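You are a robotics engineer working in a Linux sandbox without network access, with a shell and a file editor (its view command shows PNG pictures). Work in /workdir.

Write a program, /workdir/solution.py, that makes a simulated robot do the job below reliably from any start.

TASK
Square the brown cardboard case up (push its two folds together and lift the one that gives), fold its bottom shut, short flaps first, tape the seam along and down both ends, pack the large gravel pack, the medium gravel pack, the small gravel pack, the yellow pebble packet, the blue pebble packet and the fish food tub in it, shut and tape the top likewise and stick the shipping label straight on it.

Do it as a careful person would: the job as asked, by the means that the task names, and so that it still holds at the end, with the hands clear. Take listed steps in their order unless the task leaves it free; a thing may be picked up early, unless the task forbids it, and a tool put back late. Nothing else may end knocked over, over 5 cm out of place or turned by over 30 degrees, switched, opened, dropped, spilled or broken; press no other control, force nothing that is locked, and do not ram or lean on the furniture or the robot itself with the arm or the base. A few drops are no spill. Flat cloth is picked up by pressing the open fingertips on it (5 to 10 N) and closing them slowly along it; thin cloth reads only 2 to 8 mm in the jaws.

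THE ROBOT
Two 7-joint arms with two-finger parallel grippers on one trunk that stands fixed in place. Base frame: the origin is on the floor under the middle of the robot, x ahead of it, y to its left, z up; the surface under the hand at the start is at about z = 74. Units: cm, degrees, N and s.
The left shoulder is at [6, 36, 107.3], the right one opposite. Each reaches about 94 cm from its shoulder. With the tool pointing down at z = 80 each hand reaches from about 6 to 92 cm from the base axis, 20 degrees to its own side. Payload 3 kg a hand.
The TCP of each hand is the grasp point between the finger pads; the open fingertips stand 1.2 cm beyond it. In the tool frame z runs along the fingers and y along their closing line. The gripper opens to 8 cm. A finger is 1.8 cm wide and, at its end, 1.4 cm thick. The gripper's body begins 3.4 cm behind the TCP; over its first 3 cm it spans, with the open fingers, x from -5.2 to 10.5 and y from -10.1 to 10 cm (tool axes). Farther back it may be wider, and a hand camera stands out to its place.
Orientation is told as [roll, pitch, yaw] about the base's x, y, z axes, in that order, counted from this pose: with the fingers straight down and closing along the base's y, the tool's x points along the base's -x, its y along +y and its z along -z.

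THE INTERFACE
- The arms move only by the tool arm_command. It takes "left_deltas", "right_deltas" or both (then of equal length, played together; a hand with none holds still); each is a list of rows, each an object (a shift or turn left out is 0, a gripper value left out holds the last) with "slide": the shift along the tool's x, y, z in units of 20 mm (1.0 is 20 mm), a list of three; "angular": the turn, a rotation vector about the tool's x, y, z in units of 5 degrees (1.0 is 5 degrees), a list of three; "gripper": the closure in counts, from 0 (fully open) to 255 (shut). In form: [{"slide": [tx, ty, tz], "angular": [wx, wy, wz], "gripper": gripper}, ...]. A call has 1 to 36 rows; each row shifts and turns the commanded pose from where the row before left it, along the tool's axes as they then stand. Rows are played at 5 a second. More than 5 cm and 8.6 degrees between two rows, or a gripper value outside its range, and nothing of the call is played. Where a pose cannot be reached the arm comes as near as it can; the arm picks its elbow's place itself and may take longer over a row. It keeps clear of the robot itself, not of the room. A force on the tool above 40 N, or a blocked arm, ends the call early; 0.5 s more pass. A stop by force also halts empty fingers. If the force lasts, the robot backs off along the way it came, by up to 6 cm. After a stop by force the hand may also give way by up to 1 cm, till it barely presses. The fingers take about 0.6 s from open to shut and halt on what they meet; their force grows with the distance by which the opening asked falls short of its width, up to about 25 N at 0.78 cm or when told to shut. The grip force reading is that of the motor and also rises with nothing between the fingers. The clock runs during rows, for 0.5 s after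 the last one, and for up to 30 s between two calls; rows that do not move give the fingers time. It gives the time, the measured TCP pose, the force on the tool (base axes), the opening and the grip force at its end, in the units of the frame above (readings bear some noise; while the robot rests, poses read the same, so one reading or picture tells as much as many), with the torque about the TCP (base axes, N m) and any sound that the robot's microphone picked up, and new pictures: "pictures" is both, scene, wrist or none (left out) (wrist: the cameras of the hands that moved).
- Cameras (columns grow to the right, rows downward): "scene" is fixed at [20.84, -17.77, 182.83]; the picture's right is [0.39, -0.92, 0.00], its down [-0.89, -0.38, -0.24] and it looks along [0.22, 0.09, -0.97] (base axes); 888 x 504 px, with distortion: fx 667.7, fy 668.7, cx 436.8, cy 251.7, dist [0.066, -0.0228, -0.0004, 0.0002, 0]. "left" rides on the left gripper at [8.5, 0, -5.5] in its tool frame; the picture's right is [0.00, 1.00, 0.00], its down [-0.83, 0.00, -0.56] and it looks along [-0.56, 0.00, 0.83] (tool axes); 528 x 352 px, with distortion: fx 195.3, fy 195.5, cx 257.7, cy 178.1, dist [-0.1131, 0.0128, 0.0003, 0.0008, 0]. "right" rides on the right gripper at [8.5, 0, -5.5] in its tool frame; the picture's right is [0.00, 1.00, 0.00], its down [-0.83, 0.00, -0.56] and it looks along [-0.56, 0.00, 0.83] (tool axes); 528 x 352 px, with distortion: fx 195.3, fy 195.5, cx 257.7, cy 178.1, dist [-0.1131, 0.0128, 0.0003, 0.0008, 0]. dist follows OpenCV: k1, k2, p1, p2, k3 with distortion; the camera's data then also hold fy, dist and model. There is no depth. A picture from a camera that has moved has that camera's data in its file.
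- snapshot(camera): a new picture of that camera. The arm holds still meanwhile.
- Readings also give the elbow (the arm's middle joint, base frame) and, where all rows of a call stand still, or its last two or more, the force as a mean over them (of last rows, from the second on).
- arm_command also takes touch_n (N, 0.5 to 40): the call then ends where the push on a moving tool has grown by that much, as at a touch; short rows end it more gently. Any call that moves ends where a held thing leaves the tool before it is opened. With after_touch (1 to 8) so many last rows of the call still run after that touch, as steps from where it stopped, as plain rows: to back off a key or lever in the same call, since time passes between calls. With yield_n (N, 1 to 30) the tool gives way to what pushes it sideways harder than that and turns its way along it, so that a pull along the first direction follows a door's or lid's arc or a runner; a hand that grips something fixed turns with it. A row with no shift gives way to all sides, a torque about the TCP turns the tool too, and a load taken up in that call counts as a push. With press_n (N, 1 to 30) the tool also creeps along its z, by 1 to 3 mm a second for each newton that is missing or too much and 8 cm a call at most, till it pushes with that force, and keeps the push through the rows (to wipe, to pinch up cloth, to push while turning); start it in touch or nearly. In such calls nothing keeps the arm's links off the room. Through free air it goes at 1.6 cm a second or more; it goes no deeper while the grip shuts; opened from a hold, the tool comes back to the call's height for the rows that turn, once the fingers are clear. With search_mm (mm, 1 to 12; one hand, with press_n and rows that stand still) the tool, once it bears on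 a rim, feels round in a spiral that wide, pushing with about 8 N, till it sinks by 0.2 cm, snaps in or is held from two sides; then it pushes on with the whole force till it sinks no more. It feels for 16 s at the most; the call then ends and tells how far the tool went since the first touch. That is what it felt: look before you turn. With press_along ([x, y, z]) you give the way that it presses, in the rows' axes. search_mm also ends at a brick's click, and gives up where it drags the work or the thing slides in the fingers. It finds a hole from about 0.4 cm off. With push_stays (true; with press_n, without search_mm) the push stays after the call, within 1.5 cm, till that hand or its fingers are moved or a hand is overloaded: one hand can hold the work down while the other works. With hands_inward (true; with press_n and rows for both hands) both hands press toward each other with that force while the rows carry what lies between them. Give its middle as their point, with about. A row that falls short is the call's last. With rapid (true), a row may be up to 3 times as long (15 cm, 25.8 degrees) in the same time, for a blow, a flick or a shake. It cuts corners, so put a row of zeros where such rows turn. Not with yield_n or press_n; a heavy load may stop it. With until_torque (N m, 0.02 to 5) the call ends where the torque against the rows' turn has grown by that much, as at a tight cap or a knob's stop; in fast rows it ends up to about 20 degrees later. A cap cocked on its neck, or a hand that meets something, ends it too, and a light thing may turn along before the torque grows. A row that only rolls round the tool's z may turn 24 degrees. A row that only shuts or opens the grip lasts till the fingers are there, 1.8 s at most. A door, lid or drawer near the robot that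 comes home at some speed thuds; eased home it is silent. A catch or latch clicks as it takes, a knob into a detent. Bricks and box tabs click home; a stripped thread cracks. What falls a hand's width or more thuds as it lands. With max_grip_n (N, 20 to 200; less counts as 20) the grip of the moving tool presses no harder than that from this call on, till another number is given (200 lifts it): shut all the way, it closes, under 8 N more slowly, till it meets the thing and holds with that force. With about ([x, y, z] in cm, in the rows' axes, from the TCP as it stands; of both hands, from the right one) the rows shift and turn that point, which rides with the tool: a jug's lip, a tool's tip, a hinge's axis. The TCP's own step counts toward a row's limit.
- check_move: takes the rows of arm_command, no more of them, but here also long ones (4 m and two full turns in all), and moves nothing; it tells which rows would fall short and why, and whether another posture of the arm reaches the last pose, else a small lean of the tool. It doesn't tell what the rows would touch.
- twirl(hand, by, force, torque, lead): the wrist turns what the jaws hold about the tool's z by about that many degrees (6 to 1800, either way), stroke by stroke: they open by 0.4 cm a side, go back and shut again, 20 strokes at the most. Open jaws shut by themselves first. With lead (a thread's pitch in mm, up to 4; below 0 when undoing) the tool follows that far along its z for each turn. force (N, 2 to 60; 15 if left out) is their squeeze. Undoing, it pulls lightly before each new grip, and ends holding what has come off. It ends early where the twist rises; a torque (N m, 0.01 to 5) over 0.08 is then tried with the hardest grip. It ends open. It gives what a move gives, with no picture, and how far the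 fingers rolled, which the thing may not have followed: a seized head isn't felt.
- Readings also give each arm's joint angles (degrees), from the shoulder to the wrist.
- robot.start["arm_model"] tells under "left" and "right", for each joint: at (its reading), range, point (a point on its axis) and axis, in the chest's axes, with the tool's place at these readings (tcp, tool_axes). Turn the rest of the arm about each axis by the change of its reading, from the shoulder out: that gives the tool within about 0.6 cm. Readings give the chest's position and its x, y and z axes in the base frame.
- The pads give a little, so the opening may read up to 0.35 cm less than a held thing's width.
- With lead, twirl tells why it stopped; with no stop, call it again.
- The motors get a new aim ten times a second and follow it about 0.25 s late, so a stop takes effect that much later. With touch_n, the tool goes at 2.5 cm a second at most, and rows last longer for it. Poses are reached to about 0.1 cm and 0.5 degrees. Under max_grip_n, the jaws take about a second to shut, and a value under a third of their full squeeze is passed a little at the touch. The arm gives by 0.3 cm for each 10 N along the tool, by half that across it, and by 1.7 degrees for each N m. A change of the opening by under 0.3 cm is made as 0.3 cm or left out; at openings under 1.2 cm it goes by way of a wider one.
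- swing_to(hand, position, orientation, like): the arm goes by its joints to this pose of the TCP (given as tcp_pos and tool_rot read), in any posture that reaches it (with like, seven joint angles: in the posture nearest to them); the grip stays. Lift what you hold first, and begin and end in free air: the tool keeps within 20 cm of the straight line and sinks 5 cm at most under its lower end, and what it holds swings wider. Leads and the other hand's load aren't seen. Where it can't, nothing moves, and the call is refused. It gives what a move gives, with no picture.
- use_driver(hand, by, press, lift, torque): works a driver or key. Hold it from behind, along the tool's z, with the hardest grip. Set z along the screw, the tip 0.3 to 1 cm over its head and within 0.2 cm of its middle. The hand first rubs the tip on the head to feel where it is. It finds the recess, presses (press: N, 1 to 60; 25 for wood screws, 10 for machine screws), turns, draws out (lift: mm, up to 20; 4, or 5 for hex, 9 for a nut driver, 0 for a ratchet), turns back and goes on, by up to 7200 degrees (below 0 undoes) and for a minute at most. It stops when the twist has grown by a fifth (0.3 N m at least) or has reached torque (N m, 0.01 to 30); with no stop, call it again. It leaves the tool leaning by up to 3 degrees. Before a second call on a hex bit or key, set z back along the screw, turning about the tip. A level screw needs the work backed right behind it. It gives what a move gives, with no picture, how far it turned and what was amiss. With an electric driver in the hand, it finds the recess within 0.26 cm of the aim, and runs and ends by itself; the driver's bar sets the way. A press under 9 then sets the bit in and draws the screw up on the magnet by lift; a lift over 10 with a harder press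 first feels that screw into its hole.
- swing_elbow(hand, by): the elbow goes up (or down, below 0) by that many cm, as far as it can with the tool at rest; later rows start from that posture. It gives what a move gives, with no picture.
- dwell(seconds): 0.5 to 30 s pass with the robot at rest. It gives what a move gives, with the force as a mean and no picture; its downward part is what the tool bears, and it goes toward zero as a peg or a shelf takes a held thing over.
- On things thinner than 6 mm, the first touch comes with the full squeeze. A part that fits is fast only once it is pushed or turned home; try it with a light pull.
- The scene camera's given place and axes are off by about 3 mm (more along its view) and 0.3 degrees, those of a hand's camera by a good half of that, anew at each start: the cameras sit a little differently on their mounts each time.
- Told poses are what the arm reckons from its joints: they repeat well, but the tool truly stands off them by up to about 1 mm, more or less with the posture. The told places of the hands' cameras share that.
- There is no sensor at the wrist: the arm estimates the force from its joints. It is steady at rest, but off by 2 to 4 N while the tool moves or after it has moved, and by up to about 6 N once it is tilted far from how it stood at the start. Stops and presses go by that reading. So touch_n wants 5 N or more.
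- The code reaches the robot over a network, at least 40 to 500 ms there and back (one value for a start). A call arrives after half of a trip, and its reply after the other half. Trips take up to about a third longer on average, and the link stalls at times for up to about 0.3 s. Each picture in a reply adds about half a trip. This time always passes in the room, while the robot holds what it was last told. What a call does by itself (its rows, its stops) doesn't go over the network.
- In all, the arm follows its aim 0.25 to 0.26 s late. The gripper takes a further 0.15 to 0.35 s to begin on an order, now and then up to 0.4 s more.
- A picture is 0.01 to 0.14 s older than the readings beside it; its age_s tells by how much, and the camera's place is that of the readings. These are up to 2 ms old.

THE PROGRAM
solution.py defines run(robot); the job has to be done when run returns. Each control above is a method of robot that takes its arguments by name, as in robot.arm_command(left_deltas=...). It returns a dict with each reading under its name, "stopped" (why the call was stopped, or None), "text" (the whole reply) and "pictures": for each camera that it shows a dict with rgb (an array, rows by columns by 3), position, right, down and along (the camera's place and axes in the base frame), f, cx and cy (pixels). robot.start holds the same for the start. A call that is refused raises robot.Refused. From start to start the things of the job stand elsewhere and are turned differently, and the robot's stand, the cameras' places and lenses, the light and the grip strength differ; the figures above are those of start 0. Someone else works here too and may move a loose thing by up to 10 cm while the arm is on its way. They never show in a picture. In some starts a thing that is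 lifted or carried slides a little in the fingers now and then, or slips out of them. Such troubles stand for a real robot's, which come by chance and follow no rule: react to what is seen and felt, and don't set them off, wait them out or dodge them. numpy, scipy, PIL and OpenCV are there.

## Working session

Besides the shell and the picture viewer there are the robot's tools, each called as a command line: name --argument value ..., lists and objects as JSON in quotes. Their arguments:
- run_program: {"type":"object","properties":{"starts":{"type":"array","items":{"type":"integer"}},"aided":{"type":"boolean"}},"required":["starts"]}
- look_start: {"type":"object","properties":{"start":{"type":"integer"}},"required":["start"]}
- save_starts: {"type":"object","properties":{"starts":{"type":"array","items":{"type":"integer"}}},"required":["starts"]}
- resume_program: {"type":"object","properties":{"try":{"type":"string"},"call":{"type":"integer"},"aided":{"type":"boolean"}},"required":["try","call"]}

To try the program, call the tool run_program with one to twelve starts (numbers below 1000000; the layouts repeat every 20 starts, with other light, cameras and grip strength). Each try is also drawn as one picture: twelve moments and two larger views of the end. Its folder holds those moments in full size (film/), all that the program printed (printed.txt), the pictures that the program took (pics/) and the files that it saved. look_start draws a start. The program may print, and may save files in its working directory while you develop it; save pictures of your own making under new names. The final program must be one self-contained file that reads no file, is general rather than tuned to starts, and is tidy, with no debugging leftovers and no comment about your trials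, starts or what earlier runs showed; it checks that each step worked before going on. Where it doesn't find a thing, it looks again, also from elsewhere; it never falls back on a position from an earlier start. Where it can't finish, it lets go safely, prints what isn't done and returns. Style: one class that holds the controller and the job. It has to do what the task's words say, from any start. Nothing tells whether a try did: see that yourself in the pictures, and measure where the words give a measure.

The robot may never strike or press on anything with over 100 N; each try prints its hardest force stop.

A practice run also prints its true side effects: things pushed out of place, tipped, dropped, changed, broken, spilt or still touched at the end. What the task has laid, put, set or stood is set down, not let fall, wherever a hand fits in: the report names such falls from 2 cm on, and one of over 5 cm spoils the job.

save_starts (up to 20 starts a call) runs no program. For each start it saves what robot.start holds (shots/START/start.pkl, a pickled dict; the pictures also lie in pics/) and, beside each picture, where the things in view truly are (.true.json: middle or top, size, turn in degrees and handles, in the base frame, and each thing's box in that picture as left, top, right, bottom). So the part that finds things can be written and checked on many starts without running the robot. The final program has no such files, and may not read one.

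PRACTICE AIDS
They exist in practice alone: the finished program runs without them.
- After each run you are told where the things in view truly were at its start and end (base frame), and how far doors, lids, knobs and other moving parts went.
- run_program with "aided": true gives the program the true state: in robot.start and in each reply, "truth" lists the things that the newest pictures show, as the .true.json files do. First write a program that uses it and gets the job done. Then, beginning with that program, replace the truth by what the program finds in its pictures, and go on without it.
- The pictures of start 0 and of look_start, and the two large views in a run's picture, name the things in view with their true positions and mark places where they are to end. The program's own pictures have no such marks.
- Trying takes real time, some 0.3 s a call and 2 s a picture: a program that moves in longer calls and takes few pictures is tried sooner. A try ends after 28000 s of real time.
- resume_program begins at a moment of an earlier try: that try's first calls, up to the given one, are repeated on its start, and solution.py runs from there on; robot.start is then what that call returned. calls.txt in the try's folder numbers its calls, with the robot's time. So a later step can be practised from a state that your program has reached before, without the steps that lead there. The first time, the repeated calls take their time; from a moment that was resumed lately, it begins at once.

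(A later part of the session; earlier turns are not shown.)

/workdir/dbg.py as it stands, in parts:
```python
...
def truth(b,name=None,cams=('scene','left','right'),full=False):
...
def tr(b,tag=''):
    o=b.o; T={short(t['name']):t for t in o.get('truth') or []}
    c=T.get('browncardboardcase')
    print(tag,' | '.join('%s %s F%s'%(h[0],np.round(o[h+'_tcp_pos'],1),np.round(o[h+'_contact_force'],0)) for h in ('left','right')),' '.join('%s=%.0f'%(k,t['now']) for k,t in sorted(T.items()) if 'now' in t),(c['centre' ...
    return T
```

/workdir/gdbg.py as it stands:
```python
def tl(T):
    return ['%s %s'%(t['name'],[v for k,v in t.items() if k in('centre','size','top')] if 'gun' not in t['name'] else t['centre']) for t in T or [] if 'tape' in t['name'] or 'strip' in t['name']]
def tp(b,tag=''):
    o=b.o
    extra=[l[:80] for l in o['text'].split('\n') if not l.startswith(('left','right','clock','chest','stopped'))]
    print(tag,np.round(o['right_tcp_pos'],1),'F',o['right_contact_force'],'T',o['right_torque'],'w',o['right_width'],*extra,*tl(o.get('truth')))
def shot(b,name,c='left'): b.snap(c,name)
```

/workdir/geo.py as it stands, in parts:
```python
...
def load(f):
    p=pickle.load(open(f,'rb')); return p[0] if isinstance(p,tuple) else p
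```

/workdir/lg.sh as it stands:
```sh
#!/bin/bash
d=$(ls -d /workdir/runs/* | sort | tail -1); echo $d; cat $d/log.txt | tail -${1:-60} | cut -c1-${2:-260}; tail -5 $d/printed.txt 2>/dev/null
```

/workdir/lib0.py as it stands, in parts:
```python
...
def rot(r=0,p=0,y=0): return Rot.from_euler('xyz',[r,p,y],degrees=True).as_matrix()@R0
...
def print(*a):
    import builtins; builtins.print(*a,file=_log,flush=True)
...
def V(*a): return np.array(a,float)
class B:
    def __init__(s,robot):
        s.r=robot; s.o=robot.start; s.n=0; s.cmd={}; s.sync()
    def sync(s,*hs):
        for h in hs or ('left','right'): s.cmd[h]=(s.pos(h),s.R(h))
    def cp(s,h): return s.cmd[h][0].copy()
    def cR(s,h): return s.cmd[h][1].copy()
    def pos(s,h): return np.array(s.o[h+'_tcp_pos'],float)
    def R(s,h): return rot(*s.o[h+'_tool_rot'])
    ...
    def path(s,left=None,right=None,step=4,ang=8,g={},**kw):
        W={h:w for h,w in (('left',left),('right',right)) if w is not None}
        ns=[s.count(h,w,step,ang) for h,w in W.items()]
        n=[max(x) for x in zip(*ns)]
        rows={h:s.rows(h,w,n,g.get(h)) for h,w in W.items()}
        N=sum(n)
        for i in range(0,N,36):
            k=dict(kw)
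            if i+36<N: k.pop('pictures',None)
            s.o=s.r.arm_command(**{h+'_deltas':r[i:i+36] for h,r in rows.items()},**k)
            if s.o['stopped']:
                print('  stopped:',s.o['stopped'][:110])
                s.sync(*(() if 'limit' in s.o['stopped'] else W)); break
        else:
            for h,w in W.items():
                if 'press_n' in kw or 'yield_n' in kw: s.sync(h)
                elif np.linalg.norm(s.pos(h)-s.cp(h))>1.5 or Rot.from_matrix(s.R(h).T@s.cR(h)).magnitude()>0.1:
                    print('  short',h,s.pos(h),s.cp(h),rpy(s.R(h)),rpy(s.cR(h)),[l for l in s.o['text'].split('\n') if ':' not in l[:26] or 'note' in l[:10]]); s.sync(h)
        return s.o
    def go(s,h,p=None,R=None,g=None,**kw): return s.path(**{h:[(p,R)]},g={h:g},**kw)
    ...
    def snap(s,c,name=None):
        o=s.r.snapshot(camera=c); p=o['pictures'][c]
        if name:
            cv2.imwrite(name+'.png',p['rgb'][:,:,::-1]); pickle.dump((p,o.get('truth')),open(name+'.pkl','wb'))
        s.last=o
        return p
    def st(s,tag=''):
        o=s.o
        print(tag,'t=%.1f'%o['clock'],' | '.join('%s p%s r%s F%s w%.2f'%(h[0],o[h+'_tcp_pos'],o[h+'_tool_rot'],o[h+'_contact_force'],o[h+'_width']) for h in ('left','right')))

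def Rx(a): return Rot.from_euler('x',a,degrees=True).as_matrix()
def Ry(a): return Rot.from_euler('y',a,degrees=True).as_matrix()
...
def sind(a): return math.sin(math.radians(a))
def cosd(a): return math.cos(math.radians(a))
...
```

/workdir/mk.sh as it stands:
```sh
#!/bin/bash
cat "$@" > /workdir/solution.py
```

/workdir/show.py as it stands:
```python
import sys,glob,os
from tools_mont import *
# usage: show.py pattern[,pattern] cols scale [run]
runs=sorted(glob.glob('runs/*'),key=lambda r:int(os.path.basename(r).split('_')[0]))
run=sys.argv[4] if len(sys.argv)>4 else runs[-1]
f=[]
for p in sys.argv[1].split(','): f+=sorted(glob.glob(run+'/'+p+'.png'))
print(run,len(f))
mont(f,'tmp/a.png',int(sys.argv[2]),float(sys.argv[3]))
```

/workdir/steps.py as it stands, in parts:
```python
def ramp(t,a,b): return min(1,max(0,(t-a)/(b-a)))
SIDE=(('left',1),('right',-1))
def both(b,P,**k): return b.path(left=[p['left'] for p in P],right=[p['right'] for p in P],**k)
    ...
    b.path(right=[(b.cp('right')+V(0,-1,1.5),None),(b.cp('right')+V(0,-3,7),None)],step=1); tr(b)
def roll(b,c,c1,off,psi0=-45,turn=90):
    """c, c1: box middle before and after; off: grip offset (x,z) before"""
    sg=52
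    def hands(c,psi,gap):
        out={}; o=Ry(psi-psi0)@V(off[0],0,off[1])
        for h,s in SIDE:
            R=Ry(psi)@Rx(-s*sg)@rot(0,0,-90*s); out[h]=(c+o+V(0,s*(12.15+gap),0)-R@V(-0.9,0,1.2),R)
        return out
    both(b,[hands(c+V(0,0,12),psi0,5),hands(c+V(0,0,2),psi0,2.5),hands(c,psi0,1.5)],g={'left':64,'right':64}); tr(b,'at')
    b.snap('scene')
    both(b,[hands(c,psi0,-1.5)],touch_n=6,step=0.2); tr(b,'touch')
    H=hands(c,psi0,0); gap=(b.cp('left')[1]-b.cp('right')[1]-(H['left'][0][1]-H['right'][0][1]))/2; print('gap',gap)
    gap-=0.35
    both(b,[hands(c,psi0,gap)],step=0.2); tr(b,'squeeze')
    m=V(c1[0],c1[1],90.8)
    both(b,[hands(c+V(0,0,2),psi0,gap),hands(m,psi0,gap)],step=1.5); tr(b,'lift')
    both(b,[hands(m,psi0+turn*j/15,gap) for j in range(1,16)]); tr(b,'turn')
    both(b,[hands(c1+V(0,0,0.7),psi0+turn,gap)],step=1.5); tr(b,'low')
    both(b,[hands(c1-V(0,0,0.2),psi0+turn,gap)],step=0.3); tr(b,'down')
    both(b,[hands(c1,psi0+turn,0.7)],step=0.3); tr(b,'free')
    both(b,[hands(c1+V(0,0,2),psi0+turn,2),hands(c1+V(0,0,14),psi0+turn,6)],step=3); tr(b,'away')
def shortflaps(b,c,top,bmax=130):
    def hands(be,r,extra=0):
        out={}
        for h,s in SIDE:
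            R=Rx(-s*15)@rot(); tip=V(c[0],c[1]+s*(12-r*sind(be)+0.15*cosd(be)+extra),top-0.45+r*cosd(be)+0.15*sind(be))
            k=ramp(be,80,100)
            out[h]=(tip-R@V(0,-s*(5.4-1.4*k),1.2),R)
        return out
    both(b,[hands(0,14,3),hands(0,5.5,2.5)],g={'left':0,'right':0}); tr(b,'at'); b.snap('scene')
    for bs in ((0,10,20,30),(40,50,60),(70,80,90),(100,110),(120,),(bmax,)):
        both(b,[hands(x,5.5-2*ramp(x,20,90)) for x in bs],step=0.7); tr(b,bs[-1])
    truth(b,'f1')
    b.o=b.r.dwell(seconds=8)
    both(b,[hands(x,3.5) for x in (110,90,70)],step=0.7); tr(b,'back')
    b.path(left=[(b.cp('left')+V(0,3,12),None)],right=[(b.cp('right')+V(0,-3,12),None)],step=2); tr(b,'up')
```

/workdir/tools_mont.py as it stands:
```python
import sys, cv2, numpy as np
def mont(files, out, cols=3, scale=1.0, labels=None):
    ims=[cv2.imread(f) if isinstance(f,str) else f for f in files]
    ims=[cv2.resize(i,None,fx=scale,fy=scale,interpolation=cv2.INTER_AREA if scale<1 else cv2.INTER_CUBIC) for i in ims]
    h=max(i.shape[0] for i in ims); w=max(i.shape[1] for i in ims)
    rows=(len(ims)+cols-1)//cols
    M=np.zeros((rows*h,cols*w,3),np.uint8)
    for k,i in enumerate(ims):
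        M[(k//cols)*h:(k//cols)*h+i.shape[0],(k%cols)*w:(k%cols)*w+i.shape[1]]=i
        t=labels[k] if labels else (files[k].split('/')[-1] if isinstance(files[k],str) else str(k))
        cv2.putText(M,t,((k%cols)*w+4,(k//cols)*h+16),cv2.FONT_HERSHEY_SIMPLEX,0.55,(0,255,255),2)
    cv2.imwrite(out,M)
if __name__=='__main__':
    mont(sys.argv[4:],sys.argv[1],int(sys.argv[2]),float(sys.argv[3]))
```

```bash
cd /workdir
python3 - <<'E'
s=open('/workdir/steps.py').read()
a=s.index('def roll'); e=s.index('def shortflaps')
s=s[:a]+'''def roll(b,c,c1,off,psi0=-45,turn=90,zm=90.8):
    """c, c1: box middle before and after; off: grip offset (x,z) before"""
    sg=55
    def hands(c,psi,gap):
        out={}; o=Ry(psi-psi0)@V(off[0],0,off[1])
        for h,s in SIDE:
            R=Ry(psi)@Rx(-s*sg)@rot(); out[h]=(c+o+V(0,s*(12.3+gap),0)-R@V(0,-1.3*s,1.2),R)
        return out
    both(b,[hands(c+V(0,0,12),psi0,5),hands(c+V(0,0,2),psi0,2.5),hands(c,psi0,1.)],g={'left':255,'right':255}); tr(b,'at')
    b.snap('scene')
    both(b,[hands(c,psi0,-1.5)],touch_n=6,step=0.2); tr(b,'touch')
    H=hands(c,psi0,0); gap=(b.cp('left')[1]-b.cp('right')[1]-(H['left'][0][1]-H['right'][0][1]))/2; print('gap',gap)
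    gap-=0.6
    both(b,[hands(c,psi0,gap)],step=0.2); tr(b,'squeeze')
    m=V(c1[0],c1[1],zm)
    both(b,[hands(c+V(0,0,2),psi0,gap),hands(m,psi0,gap)],step=1.5); tr(b,'lift')
    for k in range(3): both(b,[hands(m,psi0+turn*(j+5*k)/15,gap) for j in range(1,6)]); tr(b,'turn')
    both(b,[hands(c1+V(0,0,0.7),psi0+turn,gap)],step=1.5); tr(b,'low')
    both(b,[hands(c1-V(0,0,0.2),psi0+turn,gap)],step=0.3); tr(b,'down')
    both(b,[hands(c1,psi0+turn,0.7)],step=0.3); tr(b,'free')
    both(b,[hands(c1+V(0,0,2),psi0+turn,2),hands(c1+V(0,0,14),psi0+turn,6)],step=3); tr(b,'away')
'''+s[e:]
open('/workdir/steps.py','w').write(s)
E
cat > e13.py <<'E'
def run(robot):
    b=B(robot)
    c=V(49.1,-33.9,82.3)
    roll(b,c,V(50,-30,87),(0,4))
    truth(b,'s2',full=True)
E
./mk.sh lib0.py dbg.py gdbg.py steps.py e13.py
```

```text
(no output)
```

resume_program --try "runs/023_start0" --call 39 --aided true

```text
start 0: the program ran to its end; ended at 110 s after 15 calls; force stops 0; side effects: none; picture: runs/031_start0/film.png
truly, at the start (base frame, cm): large gravel pack middle [37.7, 2.0, 76.3], turned -92.0 degrees; brown cardboard case inside top [44.5, -20.0, 82.3], turned -90.0 degrees; medium gravel pack middle [46.0, 2.0, 76.0], turned -89.0 degrees; small gravel pack middle [54.3, 2.0, 75.8], turned -86.0 degrees; yellow pebble packet middle [37.7, 12.7, 75.7], turned -88.0 degrees; blue pebble packet middle [46.0, 12.7, 75.7], turned -93.0 degrees; fish food tub middle [54.3, 12.7, 76.3], turned -90.0 degrees; shipping label middle [66.5, -55.0, 81.5], turned -90.0 degrees; brown cardboard case back wall middle [49.0, -36.0, 75.0], turned to 178.0 degrees (shut 90.0, open 0.0); brown cardboard case back bottom flap middle [40.0, -36.0, 75.0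], turned to 0.0 degrees (shut 90.0, open 0.0); brown cardboard case back top flap middle [58.0, -36.0, 75.0], turned to 0.0 degrees (shut 90.0, open 0.0); order tray middle [46.0, 6.5, 74.6], turned -90.0 degrees; brown cardboard case front bottom flap middle [40.0, -20.0, 74.1], turned to 0.0 degrees (shut 90.0, open 0.0); brown cardboard case front top flap middle [58.0, -20.0, 74.1], turned to 0.0 degrees (shut 90.0, open 0.0); brown cardboard case left bottom flap middle [40.3, -16.0, 74.8], turned to 0.0 degrees (shut 90.0, open 0.0); brown cardboard case left wall middle [49.0, -16.0, 74.8], turned to 2.0 degrees (shut 90.0, open 0.0)
truly, at the end (base frame, cm): brown cardboard case middle [42.0, -29.8, 87.0], turned -90.0 degrees; large gravel pack middle [37.7, 2.0, 76.3], turned -92.0 degrees; brown cardboard case inside top [50.1, -29.8, 91.5], turned -90.0 degrees; medium gravel pack middle [46.0, 2.0, 76.0], turned -89.0 degrees; small gravel pack middle [54.3, 2.0, 75.8], turned -86.0 degrees; yellow pebble packet middle [37.7, 12.7, 75.7], turned -88.0 degrees; blue pebble packet middle [46.0, 12.7, 75.7], turned -93.0 degrees; fish food tub middle [54.3, 12.7, 76.3], turned -90.0 degrees; shipping label middle [66.5, -55.0, 81.5], turned -90.0 degrees; brown cardboard case left bottom flap middle [50.2, -17.7, 95.7], turned to 0.0 degrees (shut 90.0, open 0.0); brown cardboard case right bottom flap middle [50.1, -42.1, 95.7], turned to -0.0 degrees (shut 90.0, open 0.0); brown cardboard case left wall middle [50.2, -17.7, 87.0], turned to 89.3 degrees (shut 90.0, open 0.0); brown cardboard case right wall middle [50.1, -42.1, 87.0], turned to 89.3 degrees (shut 90.0, open 0.0); brown cardboard case back bottom flap middle [58.3, -30.0, 96.1], turned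 to 0.2 degrees (shut 90.0, open 0.0); brown cardboard case front bottom flap middle [42.0, -29.8, 96.1], turned to 0.1 degrees (shut 90.0, open 0.0); brown cardboard case left top flap middle [50.2, -17.7, 78.3], turned to 0.0 degrees (shut 90.0, open 0.0)
truly, parts that move: brown cardboard case back wall turns from 90 (shut) to 0 (open) degrees: 178 at the start, 90.2 to 178 on the way, 90.7 at the end; brown cardboard case back bottom flap turns from 90 (shut) to 0 (open) degrees: 0 at the start, 0 to 0.2 on the way, 0.2 at the end; brown cardboard case back top flap turns from 90 (shut) to 0 (open) degrees: 0 at the start, 0 to 0.1 on the way, 0.1 at the end; brown cardboard case front bottom flap turns from 90 (shut) to 0 (open) degrees: 0 at the start, 0 to 0.1 on the way, 0.1 at the end; brown cardboard case front top flap turns from 90 (shut) to 0 (open) degrees: 0 at the start, 0 to 0 on the way, 0 at the end; brown cardboard case left bottom flap turns from 90 (shut) to 0 (open) degrees: 0 at the start, 0 to 0 on the way, 0 at the end; brown cardboard case left wall turns from 90 (shut) to 0 (open) degrees: 2 at the start, 2 to 89.8 on the way, 89.3 at the end; brown cardboard case right wall turns from 90 (shut) to 0 (open) degrees: 88.4 at the start, 88.4 to 89.8 on the way, 89.3 at the end
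```

```bash
cd /workdir && ./lg.sh 70 200 | sed 's/[a-z][BT]=-\?0 //g'; tail -2 runs/031*/calls.txt
```

```text
/workdir/runs/031_start0
at l [ 49.3 -18.8  85.9] F[-3.  1.  2.] | r [ 49.3 -48.9  86. ] F[2. 1. 3.] bW=92 lW=88 rW=88 ([49.1, -33.6, 74.1], -90.0, 0)
  stopped: stopped in row 8 (left hand): the force on the tool changed by as much as was asked; the commanded pose now li
touch l [ 49.4 -19.8  85.9] F[-2.  2.  4.] | r [ 49.3 -47.9  86. ] F[ 2. -1.  2.] bW=91 lW=89 rW=89 ([49.1, -33.6, 74.2], -90.0, 0)
gap 0.03136817959684457
squeeze l [ 49.5 -19.9  86. ] F[-3. 12.  2.] | r [ 49.3 -47.8  86.1] F[  2. -10.   1.] bW=91 lW=89 rW=89 ([49.2, -33.6, 74.2], -90.0, 0)
lift l [ 50.4 -16.   94.6] F[-4. 11.  3.] | r [ 50.3 -43.9  94.6] F[  1. -11.   1.] bW=91 lW=89 rW=89 ([50.1, -29.7, 82.8], -90.0, 0)
turn l [ 52.2 -16.   93.9] F[-4. 11.  3.] | r [ 52.2 -43.9  93.9] F[  1. -10.   3.] bW=91 lW=89 rW=89 ([46.2, -29.7, 83.7], -90.0, 29)
turn l [ 53.6 -16.   92.5] F[-3. 11.  3.] | r [ 53.4 -43.9  92.6] F[ -0. -10.   1.] bW=91 lW=89 rW=89 ([43.3, -29.7, 86.6], -91.0, 59)
turn l [ 53.9 -16.1  90.6] F[-3. 11.  2.] | r [ 53.8 -44.   90.7] F[ -0. -10.   2.] bW=90 lW=90 rW=90 ([42.0, -29.8, 90.4], -91.0, 88)
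low l [ 53.9 -16.   87.5] F[-4. 12.  4.] | r [ 53.8 -43.9  87.6] F[ 0. -9.  2.] bW=90 lW=90 rW=90 ([42.1, -29.7, 87.3], -91.0, 88)
down l [ 54.  -16.   86.8] F[-1. 11.  9.] | r [ 53.8 -43.9  86.8] F[-1. -9.  9.] bW=90 lW=90 rW=90 ([42.1, -29.8, 87.0], -91.0, 90)
free l [ 53.6 -15.4  86.9] F[-3.  0.  4.] | r [ 53.8 -44.7  86.8] F[-1.  2.  2.] bW=91 lW=89 rW=89 ([42.0, -29.8, 87.0], -90.0, 90)
away l [ 53.7 -10.  100.8] F[-3. -0.  2.] | r [ 53.7 -50.  100.8] F[-0.  1.  1.] lW=89 rW=89 ([42.0, -29.8, 87.0], -90.0, 90)
   s2 lW=89 rW=89 ('browncardboardcase', [42.0, -29.8, 87.0], -90.0, 90) ('inside', [50.1, -29.8, 91.5], -90.0, None)
      bB [58.3, -30.0, 96.1] [0.0, -1.0, 0.0] [58.3, -30.0, 92.0]
      fB [42.0, -29.8, 96.1] [0.0, 1.0, 0.0] [42.0, -29.8, 92.0]
      lB [50.2, -17.7, 95.7] [1.0, -0.02, 0.0] [50.2, -17.7, 91.7]
      lT [50.2, -17.7, 78.3] [-1.0, 0.02, 0.0] [50.2, -17.7, 82.4]
      lW [50.2, -17.7, 87.0] [0.0, 0.0, 1.0] [58.2, -18.0, 87.0]
      rB [50.1, -42.1, 95.7] [-1.0, 0.02, 0.0] [50.1, -42.1, 91.7]
      rW [50.1, -42.1, 87.0] [0.0, 0.0, 1.0] [42.1, -41.8, 87.0]
53 109.4 s snapshot
54 109.6 s snapshot
```

```bash
cd /workdir && cat > e13.py <<'E'
def run(robot):
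    b=B(robot)
    shortflaps(b,V(50.15,-29.9),92.15)
    truth(b,'s3',full=True)
    b.o=b.r.dwell(seconds=10); tr(b)
E
./mk.sh lib0.py dbg.py gdbg.py steps.py e13.py
```

```text
(no output)
```

resume_program --try "runs/031_start0" --call 54 --aided true

```text
start 0: the program ran to its end; ended at 146 s after 18 calls; force stops 0; side effects: none; picture: runs/032_start0/film.png
truly, at the start (base frame, cm): large gravel pack middle [37.7, 2.0, 76.3], turned -92.0 degrees; brown cardboard case inside top [44.5, -20.0, 82.3], turned -90.0 degrees; medium gravel pack middle [46.0, 2.0, 76.0], turned -89.0 degrees; small gravel pack middle [54.3, 2.0, 75.8], turned -86.0 degrees; yellow pebble packet middle [37.7, 12.7, 75.7], turned -88.0 degrees; blue pebble packet middle [46.0, 12.7, 75.7], turned -93.0 degrees; fish food tub middle [54.3, 12.7, 76.3], turned -90.0 degrees; shipping label middle [66.5, -55.0, 81.5], turned -90.0 degrees; brown cardboard case back wall middle [49.0, -36.0, 75.0], turned to 178.0 degrees (shut 90.0, open 0.0); brown cardboard case back bottom flap middle [40.0, -36.0, 75.0], turned to 0.0 degrees (shut 90.0, open 0.0); brown cardboard case back top flap middle [58.0, -36.0, 75.0], turned to 0.0 degrees (shut 90.0, open 0.0); order tray middle [46.0, 6.5, 74.6], turned -90.0 degrees; brown cardboard case front bottom flap middle [40.0, -20.0, 74.1], turned to 0.0 degrees (shut 90.0, open 0.0); brown cardboard case front top flap middle [58.0, -20.0, 74.1], turned to 0.0 degrees (shut 90.0, open 0.0); brown cardboard case left bottom flap middle [40.3, -16.0, 74.8], turned to 0.0 degrees (shut 90.0, open 0.0); brown cardboard case left wall middle [49.0, -16.0, 74.8], turned to 2.0 degrees (shut 90.0, open 0.0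)
truly, at the end (base frame, cm): brown cardboard case middle [42.0, -29.8, 87.0], turned -90.0 degrees; large gravel pack middle [37.7, 2.0, 76.3], turned -92.0 degrees; brown cardboard case inside top [50.2, -29.8, 91.5], turned -90.0 degrees; medium gravel pack middle [46.0, 2.0, 76.0], turned -89.0 degrees; small gravel pack middle [54.3, 2.0, 75.8], turned -86.0 degrees; yellow pebble packet middle [37.7, 12.7, 75.7], turned -88.0 degrees; blue pebble packet middle [46.0, 12.7, 75.7], turned -93.0 degrees; fish food tub middle [54.3, 12.7, 76.3], turned -90.0 degrees; shipping label middle [66.5, -55.0, 81.5], turned -90.0 degrees; brown cardboard case left bottom flap middle [50.2, -21.6, 92.8], turned to 74.9 degrees (shut 90.0, open 0.0); brown cardboard case right bottom flap middle [50.2, -38.1, 92.7], turned to 76.0 degrees (shut 90.0, open 0.0); brown cardboard case left wall middle [50.3, -17.7, 87.0], turned to 89.4 degrees (shut 90.0, open 0.0); brown cardboard case right wall middle [50.2, -42.0, 87.0], turned to 89.4 degrees (shut 90.0, open 0.0); brown cardboard case front bottom flap middle [42.1, -29.8, 96.1], turned to 0.1 degrees (shut 90.0, open 0.0); brown cardboard case back bottom flap middle [58.4, -30.0, 96.1], turned to 0.2 degrees (shut 90.0, open 0.0); brown cardboard case back wall middle [58.4, -30.0, 87.0], turned to 90.6 degrees (shut 90.0, open 0.0)
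truly, parts that move: brown cardboard case back wall turns from 90 (shut) to 0 (open) degrees: 178 at the start, 90.2 to 178 on the way, 90.6 at the end; brown cardboard case back bottom flap turns from 90 (shut) to 0 (open) degrees: 0 at the start, 0 to 0.2 on the way, 0.2 at the end; brown cardboard case back top flap turns from 90 (shut) to 0 (open) degrees: 0 at the start, 0 to 0.1 on the way, 0.1 at the end; brown cardboard case front bottom flap turns from 90 (shut) to 0 (open) degrees: 0 at the start, 0 to 0.1 on the way, 0.1 at the end; brown cardboard case front top flap turns from 90 (shut) to 0 (open) degrees: 0 at the start, 0 to 0 on the way, 0 at the end; brown cardboard case left bottom flap turns from 90 (shut) to 0 (open) degrees: 0 at the start, 0 to 125 on the way, 74.9 at the end; brown cardboard case left wall turns from 90 (shut) to 0 (open) degrees: 2 at the start, 2 to 89.8 on the way, 89.4 at the end; brown cardboard case right wall turns from 90 (shut) to 0 (open) degrees: 88.4 at the start, 88.4 to 89.8 on the way, 89.4 at the end
```

```bash
cd /workdir && ./lg.sh 70 200 | sed 's/[a-z][BT]=-\?0 //g'; tail -2 runs/032*/calls.txt; python3 show.py 'f1,s3' 1 0.8
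```

```text
/workdir/runs/032_start0
at l [50.2 -9.8 96.9] F[-2. -0.  0.] | r [ 50.2 -50.1  96.9] F[1. 0. 1.] lW=89 rW=89 ([42.0, -29.8, 87.0], -90.0, 90)
30 l [ 50.1 -14.8  96.2] F[-1.  3.  6.] | r [ 50.2 -45.1  96.3] F[ 1. -2.  7.] lB=30 lW=90 rB=29 rW=90 ([42.0, -29.8, 87.0], -90.0, 90)
60 l [ 50.1 -16.2  94. ] F[-2. -1.  5.] | r [ 50.2 -43.7  94. ] F[2. 1. 7.] lB=58 lW=90 rB=58 rW=90 ([42.1, -29.8, 87.0], -90.0, 90)
90 l [ 50.1 -16.5  92. ] F[-4.  3.  7.] | r [ 50.2 -43.4  92. ] F[-0. -4.  7.] lB=88 lW=90 rB=89 rW=90 ([42.1, -29.8, 87.0], -90.0, 90)
110 l [ 50.2 -17.1  91. ] F[-2. -1.  6.] | r [ 50.2 -42.8  91. ] F[ 0. -2.  7.] bW=90 lB=105 lW=90 rB=106 rW=90 ([42.1, -29.8, 87.0], -90.0, 90)
120 l [ 50.2 -16.9  90.5] F[-2. -0.  7.] | r [ 50.2 -43.   90.4] F[-1.  0.  6.] bW=90 lB=114 lW=90 rB=116 rW=90 ([42.1, -29.8, 87.0], -90.0, 90)
130 l [ 50.1 -16.6  89.9] F[-0. -3.  5.] | r [ 50.2 -43.3  89.8] F[-1.  3.  6.] bW=90 lB=124 lW=90 rB=126 rW=90 ([42.1, -29.8, 87.0], -90.0, 90)
   f1 bW=90 lB=124 lW=90 rB=126 rW=90 ('browncardboardcase', [42.1, -29.8, 87.0], -90.0, 90) ('inside', [50.2, -29.9, 91.5], -90.0, None)
back l [ 50.1 -15.6  92.8] F[-1. -0.  2.] | r [ 50.1 -44.3  92.8] F[0. 0. 0.] lB=75 lW=89 rB=76 rW=89 ([42.0, -29.8, 87.0], -90.0, 90)
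up l [ 50.1 -12.6 104.8] F[-2.  0. -0.] | r [ 50.2 -47.3 104.8] F[-0.  0. -1.] bW=91 lB=75 lW=89 rB=76 rW=89 ([42.0, -29.8, 87.0], -90.0, 90)
   s3 bW=91 lB=75 lW=89 rB=76 rW=89 ('browncardboardcase', [42.0, -29.8, 87.0], -90.0, 90) ('inside', [50.2, -29.8, 91.5], -90.0, None)
      bB [58.4, -30.0, 96.1] [0.0, -1.0, 0.0] [58.4, -30.0, 92.0]
      bW [58.4, -30.0, 87.0] [0.0, 0.0, 1.0] [58.1, -42.0, 87.0]
      fB [42.1, -29.8, 96.1] [0.0, 1.0, 0.0] [42.0, -29.8, 92.0]
      lB [50.2, -21.6, 92.8] [1.0, -0.01, 0.0] [50.3, -17.7, 91.7]
      lW [50.3, -17.7, 87.0] [0.0, 0.0, 1.0] [58.3, -18.0, 87.0]
      rB [50.2, -38.1, 92.7] [-1.0, 0.01, 0.0] [50.1, -42.0, 91.7]
      rW [50.2, -42.0, 87.0] [0.0, 0.0, 1.0] [42.1, -41.8, 87.0]
 l [ 50.1 -12.6 104.8] F[-2.  0.  0.] | r [ 50.2 -47.2 104.8] F[ 0.  1. -1.] bW=91 lB=75 lW=89 rB=76 rW=89 ([42.0, -29.8, 87.0], -90.0, 90)
71 134.9 s snapshot
72 145.5 s dwell
runs/032_start0 2
```

View /workdir/tmp/a.png

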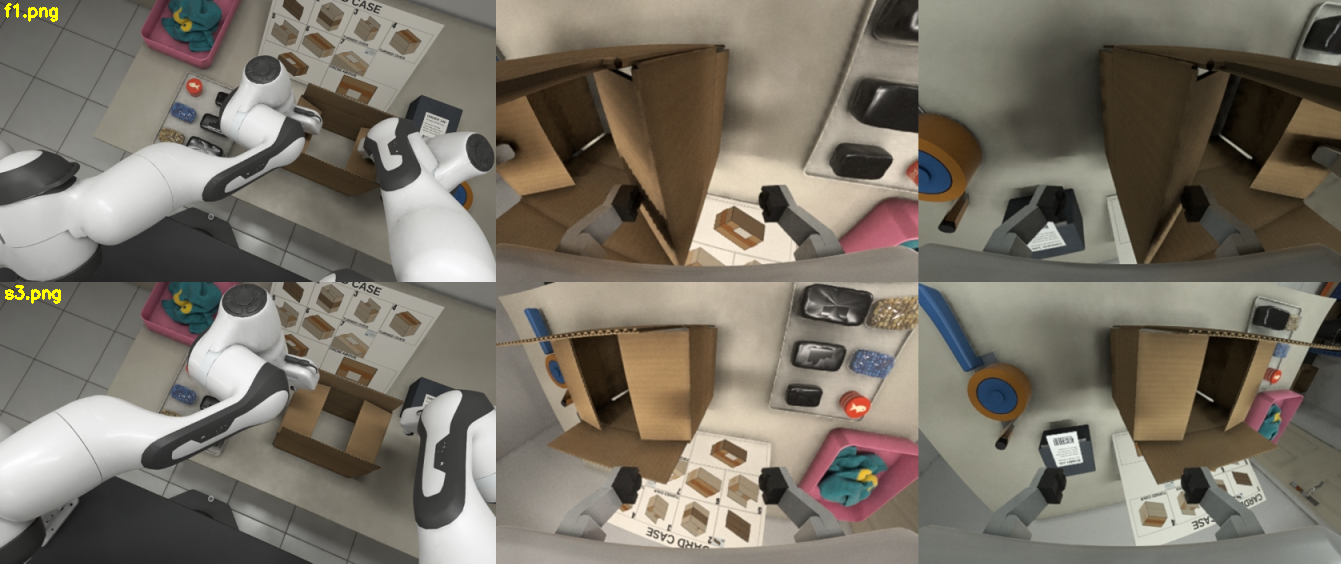

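```bash
cd /workdir && cat >> steps.py <<'E'
def longflaps(b,c,top,dwell=20):
    def hands(be,r,extra=0):
        out={}
        for h,s in (('left',-1),('right',1)):
            lam=10+25*ramp(be,0,60)
            R=Ry(s*lam)@rot(0,0,0 if s<0 else 180); tip=V(c[0]+s*(8.15-r*sind(be)+0.15*cosd(be)+extra),c[1],top-0.15+r*cosd(be)+0.15*sind(be))
            out[h]=(tip-R@V(-0.9+1.8*ramp(be,50,60),0,1.2),R)
        return out
    both(b,[hands(0,16,3),hands(0,6,2)],g={'left':0,'right':0}); tr(b,'at'); b.snap('scene')
    for bs in ((0,10,20),(30,40),(50,60),(70,80),(85,90),(93,)):
        both(b,[hands(x,6-1.5*ramp(x,20,90)) for x in bs],step=0.7); tr(b,bs[-1])
    truth(b,'g1')
    b.o=b.r.dwell(seconds=dwell)
    both(b,[hands(x,4.5) for x in (75,60,45,30)],step=0.7); tr(b,'back')
    b.path(left=[(b.cp('left')+V(-3,0,8),None)],right=[(b.cp('right')+V(2,0,8),None)],step=2); tr(b,'up')
E
cat > e13.py <<'E'
def run(robot):
    b=B(robot)
    c=V(50.2,-29.85)
    b.path(left=[(V(38,-15,112),rot())],right=[(V(55,-50,112),rot(0,0,170))])
    b.go('right',None,rot(0,0,180))
    longflaps(b,c,92.15)
    truth(b,'s3',full=True)
E
./mk.sh lib0.py dbg.py gdbg.py steps.py e13.py; python3 - <<'E'
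import pickle
d=pickle.load(open('/workdir/shots/0/start.pkl','rb'))
for h in ('left','right'): print(d['arm_model'][h]['range'], d['arm_model'][h]['at'])
print([l for l in d['text'].split('\n') if 'allow' in l])
E
```

```text
[[-164.0, 164.0], [-99.0, 99.0], [-164.0, 164.0], [6.0, 174.0], [-164.0, 164.0], [-33.0, 179.0], [-209.0, 119.0]] [35.49, -13.83, 6.38, 132.05, 1.74, 61.73, 40.87]
[[-164.0, 164.0], [-99.0, 99.0], [-164.0, 164.0], [6.0, 174.0], [-164.0, 164.0], [-33.0, 179.0], [-209.0, 119.0]] [-2.57, -21.71, -0.1, 141.0, -0.05, 60.71, -2.66]
[]
```

resume_program --try "runs/032_start0" --call 72 --aided true

```text
start 0: the program ran to its end; ended at 190 s after 19 calls; force stops 2, the hardest at 57 N; side effects: none; picture: runs/033_start0/film.png
truly, at the start (base frame, cm): large gravel pack middle [37.7, 2.0, 76.3], turned -92.0 degrees; brown cardboard case inside top [44.5, -20.0, 82.3], turned -90.0 degrees; medium gravel pack middle [46.0, 2.0, 76.0], turned -89.0 degrees; small gravel pack middle [54.3, 2.0, 75.8], turned -86.0 degrees; yellow pebble packet middle [37.7, 12.7, 75.7], turned -88.0 degrees; blue pebble packet middle [46.0, 12.7, 75.7], turned -93.0 degrees; fish food tub middle [54.3, 12.7, 76.3], turned -90.0 degrees; shipping label middle [66.5, -55.0, 81.5], turned -90.0 degrees; brown cardboard case back wall middle [49.0, -36.0, 75.0], turned to 178.0 degrees (shut 90.0, open 0.0); brown cardboard case back bottom flap middle [40.0, -36.0, 75.0], turned to 0.0 degrees (shut 90.0, open 0.0); brown cardboard case back top flap middle [58.0, -36.0, 75.0], turned to 0.0 degrees (shut 90.0, open 0.0); order tray middle [46.0, 6.5, 74.6], turned -90.0 degrees; brown cardboard case front bottom flap middle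 [40.0, -20.0, 74.1], turned to 0.0 degrees (shut 90.0, open 0.0); brown cardboard case front top flap middle [58.0, -20.0, 74.1], turned to 0.0 degrees (shut 90.0, open 0.0); brown cardboard case left bottom flap middle [40.3, -16.0, 74.8], turned to 0.0 degrees (shut 90.0, open 0.0); brown cardboard case left wall middle [49.0, -16.0, 74.8], turned to 2.0 degrees (shut 90.0, open 0.0)
truly, at the end (base frame, cm): brown cardboard case middle [41.6, -30.1, 87.0], turned -90.0 degrees; large gravel pack middle [37.7, 2.0, 76.3], turned -92.0 degrees; brown cardboard case inside top [49.8, -30.1, 91.5], turned -90.0 degrees; medium gravel pack middle [46.0, 2.0, 76.0], turned -89.0 degrees; small gravel pack middle [54.3, 2.0, 75.8], turned -86.0 degrees; yellow pebble packet middle [37.7, 12.7, 75.7], turned -88.0 degrees; blue pebble packet middle [46.0, 12.7, 75.7], turned -93.0 degrees; fish food tub middle [54.3, 12.7, 76.3], turned -90.0 degrees; shipping label middle [66.5, -55.0, 81.5], turned -90.0 degrees; brown cardboard case back bottom flap middle [57.8, -30.1, 96.1], turned to 1.4 degrees (shut 90.0, open 0.0); brown cardboard case front bottom flap middle [41.7, -30.1, 96.1], turned to 1.2 degrees (shut 90.0, open 0.0); brown cardboard case right bottom flap middle [49.8, -38.3, 92.7], turned to 75.9 degrees (shut 90.0, open 0.0); brown cardboard case left bottom flap middle [49.8, -21.8, 92.8], turned to 74.9 degrees (shut 90.0, open 0.0); brown cardboard case back wall middle [57.9, -30.1, 87.0], turned to 90.0 degrees (shut 90.0, open 0.0); brown cardboard case right wall middle [49.8, -42.2, 87.0], turned to 90.0 degrees (shut 90.0, open 0.0); brown cardboard case left wall middle [49.8, -17.9, 87.0], turned to 90.0 degrees (shut 90.0, open 0.0)
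truly, parts that move: brown cardboard case back wall turns from 90 (shut) to 0 (open) degrees: 178 at the start, 90 to 178 on the way, 90 at the end; brown cardboard case back bottom flap turns from 90 (shut) to 0 (open) degrees: 0 at the start, 0 to 10.4 on the way, 1.4 at the end; brown cardboard case back top flap turns from 90 (shut) to 0 (open) degrees: 0 at the start, 0 to 1.2 on the way, 1.2 at the end; brown cardboard case front bottom flap turns from 90 (shut) to 0 (open) degrees: 0 at the start, 0 to 10.5 on the way, 1.2 at the end; brown cardboard case front top flap turns from 90 (shut) to 0 (open) degrees: 0 at the start, 0 to 0 on the way, 0 at the end; brown cardboard case left bottom flap turns from 90 (shut) to 0 (open) degrees: 0 at the start, 0 to 125 on the way, 74.9 at the end; brown cardboard case left wall turns from 90 (shut) to 0 (open) degrees: 2 at the start, 2 to 90 on the way, 90 at the end; brown cardboard case right bottom flap turns from 90 (shut) to 0 (open) degrees: -0 at the start, -0 to 126.7 on the way, 75.9 at the end
```

```bash
cd /workdir && ./lg.sh 70 200 | sed 's/[a-z][BT]=-\?0 //g'; tail -2 runs/033*/calls.txt; python3 show.py 'g1,s3' 1 0.8
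```

```text
/workdir/runs/033_start0
  short left [ 37.84 -23.94 110.26] [ 38.81 -29.85  99.03] [ 0.3 -5.9  0.2] [  0. -10.  -0.] ['left hand out of reach, approached as far as the arm can: row 4 (row 4: the arm would meet the other arm;
  short right [ 59.96 -36.55 110.09] [ 61.59 -29.85  99.03] [  0.3  -6.8 179.9] [  0. -10. 180.] ['left hand out of reach, approached as far as the arm can: row 4 (row 4: the arm would meet the other 
at l [ 37.8 -23.9 110.3] F[-1. -1.  0.] | r [ 60.  -36.6 110.1] F[ 0. -0.  1.] bW=91 lB=75 lW=89 rB=76 rW=89 ([42.0, -29.8, 87.0], -90.0, 90)
20 l [ 41.7 -30.2  98.9] F[-23.   0.   4.] | r [ 58.4 -29.9  98.9] F[23. -1.  6.] bB=10 bW=90 fB=10 lB=75 lW=90 rB=76 rW=90 ([41.9, -29.9, 87.0], -90.0, 90)
  stopped: stopped in row 4 (right hand): the force on the tool passed its limit at 55 N (the readings are from after the
40 l [ 41.3 -30.7  98.4] F[-6. -0.  2.] | r [ 58.5 -30.   98.7] F[ 6. -0.  2.] bB=10 bW=90 fB=10 lB=75 lW=90 rB=76 rW=90 ([41.8, -29.9, 87.0], -90.0, 90)
  stopped: stopped in row 4 (left hand): the force on the tool passed its limit at 57 N (the readings are from after the 
60 l [ 41.1 -31.   98.1] F[-4. -0.  2.] | r [ 58.5 -30.1  98.3] F[ 4. -0.  2.] bB=10 bW=90 fB=9 lB=75 lW=90 rB=76 rW=90 ([41.7, -30.0, 87.0], -90.0, 90)
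  stopped: stopped in row 2 (left hand): the arm was blocked (forearm on the other arm); the commanded pose is now the me
80 l [ 41.2 -31.   98.4] F[-4.  1.  0.] | r [ 58.5 -30.1  98.3] F[3. 0. 1.] bB=10 bW=90 fB=9 lB=75 lW=90 rB=76 rW=90 ([41.7, -30.0, 87.0], -90.0, 90)
  stopped: stopped in row 1 (left hand): the arm was blocked (forearm on the other arm); the commanded pose is now the me
90 l [ 41.1 -31.   98.4] F[-3. -2.  0.] | r [ 58.6 -30.1  98.4] F[3. 0. 0.] bB=9 bW=90 fB=9 lB=75 lW=90 rB=76 rW=90 ([41.7, -30.0, 87.0], -90.0, 90)
  stopped: stopped in row 4 (left hand): the arm was blocked (forearm on the other arm); the commanded pose is now the me
93 l [ 41.2 -31.3  98.6] F[-5.  0.  1.] | r [ 58.6 -30.2  97.8] F[ 4. -0.  1.] bB=10 bW=90 fB=10 lB=75 lW=90 rB=76 rW=90 ([41.7, -30.1, 87.0], -90.0, 90)
   g1 bB=10 bT=1 bW=90 fB=10 lB=75 lW=90 rB=76 rW=90 ('browncardboardcase', [41.7, -30.1, 87.0], -90.0, 90) ('inside', [49.8, -30.1, 91.5], -90.0, None)
  stopped: stopped in row 4 (left hand): the arm was blocked (forearm on the other arm); the commanded pose is now the me
back l [ 41.2 -31.5  99. ] F[-4.  1.  0.] | r [ 58.7 -30.1  97.9] F[ 4. -0.  0.] bB=8 bT=1 bW=90 fB=10 lB=75 lW=90 rB=76 ([41.6, -30.1, 87.0], -90.0, 90)
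up l [ 38.5 -31.5 106.8] F[-1. -1.  1.] | r [ 60.6 -30.2 105.7] F[ 0. -1. -1.] bB=1 bT=1 bW=90 fB=1 lB=75 lW=90 rB=76 ([41.6, -30.1, 87.0], -90.0, 90)
   s3 bB=1 bW=90 fB=1 lB=75 lW=90 rB=76 rW=90 ('browncardboardcase', [41.6, -30.1, 87.0], -90.0, 90) ('inside', [49.8, -30.1, 91.5], -90.0, None)
      bB [57.8, -30.1, 96.1] [0.0, -1.0, 0.0] [57.9, -30.1, 92.0]
      bW [57.9, -30.1, 87.0] [0.0, 0.0, 1.0] [57.7, -42.1, 87.0]
      fB [41.7, -30.1, 96.1] [0.0, 1.0, 0.0] [41.6, -30.1, 92.0]
      lB [49.8, -21.8, 92.8] [1.0, 0.0, 0.0] [49.8, -17.9, 91.7]
      lW [49.8, -17.9, 87.0] [0.0, 0.0, 1.0] [57.8, -18.1, 87.0]
      rB [49.8, -38.3, 92.7] [-1.0, 0.0, 0.0] [49.7, -42.2, 91.7]
      rW [49.8, -42.2, 87.0] [0.0, 0.0, 1.0] [41.7, -42.1, 87.0]
90 190.2 s snapshot
91 190.3 s snapshot
runs/033_start0 2
```

View /workdir/tmp/a.png

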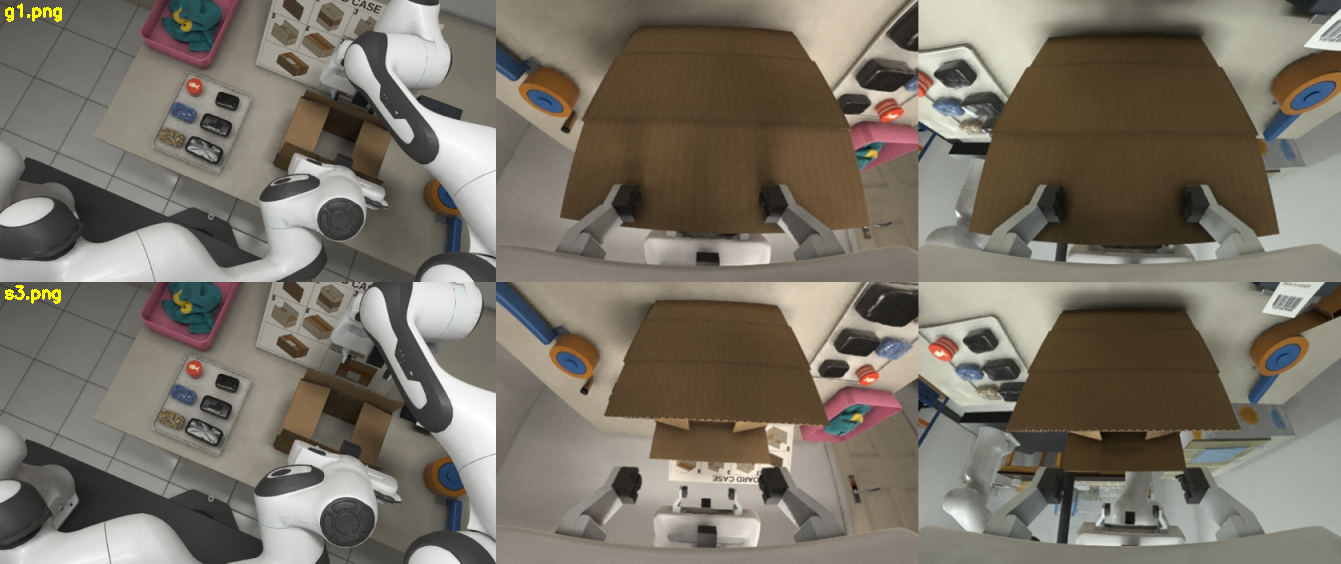

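```bash
cd /workdir
python3 - <<'E'
s=open('/workdir/steps.py').read()
s=s.replace("def shortflaps(b,c,top,bmax=130):","def shortflaps(b,c,top,bmax=145):").replace("(100,110),(120,),(bmax,))","(100,110),(120,130),(138,),(bmax,))").replace("    truth(b,'f1')\n    b.o=b.r.dwell(seconds=8)","    b.o=b.r.dwell(seconds=20); tr(b,'held')").replace("for x in (110,90,70)]","for x in (130,110,90,70)]")
s=s.replace("+extra),c[1],top-0.15","+extra),c[1]-2.5*s,top-0.15")
s=s.replace("    truth(b,'g1')\n","    truth(b,'g1')\n    print(b.o['left_elbow'],b.o['right_elbow'])\n")
open('/workdir/steps.py','w').write(s)
s=open('/workdir/lib0.py').read()
s=s.replace("""                s.sync(*(() if 'limit' in s.o['stopped'] else W)); break""","""                if s.strict and 'touch_n' not in kw: raise Abort()
                s.sync(*(() if 'limit' in s.o['stopped'] else W)); break""").replace("class B:","class Abort(Exception): pass\nclass B:\n    strict=True")
s=s.replace("or 'note' in l[:10]]); s.sync(h)","or 'note' in l[:10]]); s.sync(h)\n                    if s.strict: raise Abort()")
s+='''
def run(robot):
    b=B(robot)
    try: main(b)
    except Abort:
        print('ABORT',[l[:300] for l in b.o['text'].split('\\n') if ':' not in l[:26] or 'stopped' in l[:10]]); b.st(); print(b.o['left_joint angles'],b.o['right_joint angles'],b.o['left_elbow'],b.o['right_elbow']); truth(b,'abort')
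'''
open('/workdir/lib0.py','w').write(s)
E
cat > e13.py <<'E'
def main(b):
    c=V(50.15,-29.9)
    shortflaps(b,c,92.15)
    b.path(left=[(V(38,-10,112),rot())],right=[(V(58,-45,110),rot(0,0,170))])
    b.go('right',None,rot(0,0,180))
    print(b.o['right_elbow']); b.o=b.r.swing_elbow(hand='right',by=-15); print(b.o['right_elbow'],b.o['right_joint angles'])
    longflaps(b,c,92.15)
    truth(b,'s3',full=True)
E
./mk.sh lib0.py dbg.py gdbg.py steps.py e13.py
```

```text
(no output)
```

resume_program --try "runs/031_start0" --call 54 --aided true

```text
start 0: the program ran to its end; ended at 193 s after 32 calls; force stops 0; side effects: none; picture: runs/034_start0/film.png
truly, at the start (base frame, cm): large gravel pack middle [37.7, 2.0, 76.3], turned -92.0 degrees; brown cardboard case inside top [44.5, -20.0, 82.3], turned -90.0 degrees; medium gravel pack middle [46.0, 2.0, 76.0], turned -89.0 degrees; small gravel pack middle [54.3, 2.0, 75.8], turned -86.0 degrees; yellow pebble packet middle [37.7, 12.7, 75.7], turned -88.0 degrees; blue pebble packet middle [46.0, 12.7, 75.7], turned -93.0 degrees; fish food tub middle [54.3, 12.7, 76.3], turned -90.0 degrees; shipping label middle [66.5, -55.0, 81.5], turned -90.0 degrees; brown cardboard case back wall middle [49.0, -36.0, 75.0], turned to 178.0 degrees (shut 90.0, open 0.0); brown cardboard case back bottom flap middle [40.0, -36.0, 75.0], turned to 0.0 degrees (shut 90.0, open 0.0); brown cardboard case back top flap middle [58.0, -36.0, 75.0], turned to 0.0 degrees (shut 90.0, open 0.0); order tray middle [46.0, 6.5, 74.6], turned -90.0 degrees; brown cardboard case front bottom flap middle [40.0, -20.0, 74.1], turned to 0.0 degrees (shut 90.0, open 0.0); brown cardboard case front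 top flap middle [58.0, -20.0, 74.1], turned to 0.0 degrees (shut 90.0, open 0.0); brown cardboard case left bottom flap middle [40.3, -16.0, 74.8], turned to 0.0 degrees (shut 90.0, open 0.0); brown cardboard case left wall middle [49.0, -16.0, 74.8], turned to 2.0 degrees (shut 90.0, open 0.0)
truly, at the end (base frame, cm): brown cardboard case middle [42.0, -30.0, 87.0], turned -90.0 degrees; large gravel pack middle [37.7, 2.0, 76.3], turned -92.0 degrees; medium gravel pack middle [46.0, 2.0, 76.0], turned -89.0 degrees; small gravel pack middle [54.3, 2.0, 75.8], turned -86.0 degrees; yellow pebble packet middle [37.7, 12.7, 75.7], turned -88.0 degrees; blue pebble packet middle [46.0, 12.7, 75.7], turned -93.0 degrees; fish food tub middle [54.3, 12.7, 76.3], turned -90.0 degrees; shipping label middle [66.5, -55.0, 81.5], turned -90.0 degrees; brown cardboard case back bottom flap middle [55.1, -30.2, 94.5], turned to 53.4 degrees (shut 90.0, open 0.0); brown cardboard case front bottom flap middle [45.2, -30.0, 94.5], turned to 52.6 degrees (shut 90.0, open 0.0); brown cardboard case right bottom flap middle [50.1, -38.2, 91.9], turned to 87.6 degrees (shut 90.0, open 0.0); brown cardboard case left bottom flap middle [50.2, -22.0, 91.9], turned to 87.6 degrees (shut 90.0, open 0.0); brown cardboard case back wall middle [58.3, -30.2, 87.0], turned to 90.3 degrees (shut 90.0, open 0.0); brown cardboard case left wall middle [50.3, -17.9, 87.0], turned to 89.7 degrees (shut 90.0, open 0.0); brown cardboard case back top flap middle [58.2, -30.2, 78.0], turned to 1.6 degrees (shut 90.0, open 0.0); brown cardboard case front top flap middle [42.1, -30.0, 78.0], turned to 0.6 degrees (shut 90.0, open 0.0)
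truly, parts that move: brown cardboard case back wall turns from 90 (shut) to 0 (open) degrees: 178 at the start, 90.1 to 178 on the way, 90.3 at the end; brown cardboard case back bottom flap turns from 90 (shut) to 0 (open) degrees: 0 at the start, 0 to 90.3 on the way, 53.4 at the end; brown cardboard case back top flap turns from 90 (shut) to 0 (open) degrees: 0 at the start, 0 to 1.7 on the way, 1.6 at the end; brown cardboard case front bottom flap turns from 90 (shut) to 0 (open) degrees: 0 at the start, 0 to 89.1 on the way, 52.6 at the end; brown cardboard case front top flap turns from 90 (shut) to 0 (open) degrees: 0 at the start, 0 to 0.6 on the way, 0.6 at the end; brown cardboard case left bottom flap turns from 90 (shut) to 0 (open) degrees: 0 at the start, 0 to 141.9 on the way, 87.6 at the end; brown cardboard case left wall turns from 90 (shut) to 0 (open) degrees: 2 at the start, 2 to 89.9 on the way, 89.7 at the end; brown cardboard case right bottom flap turns from 90 (shut) to 0 (open) degrees: -0 at the start, -0 to 142 on the way, 87.6 at the end
```

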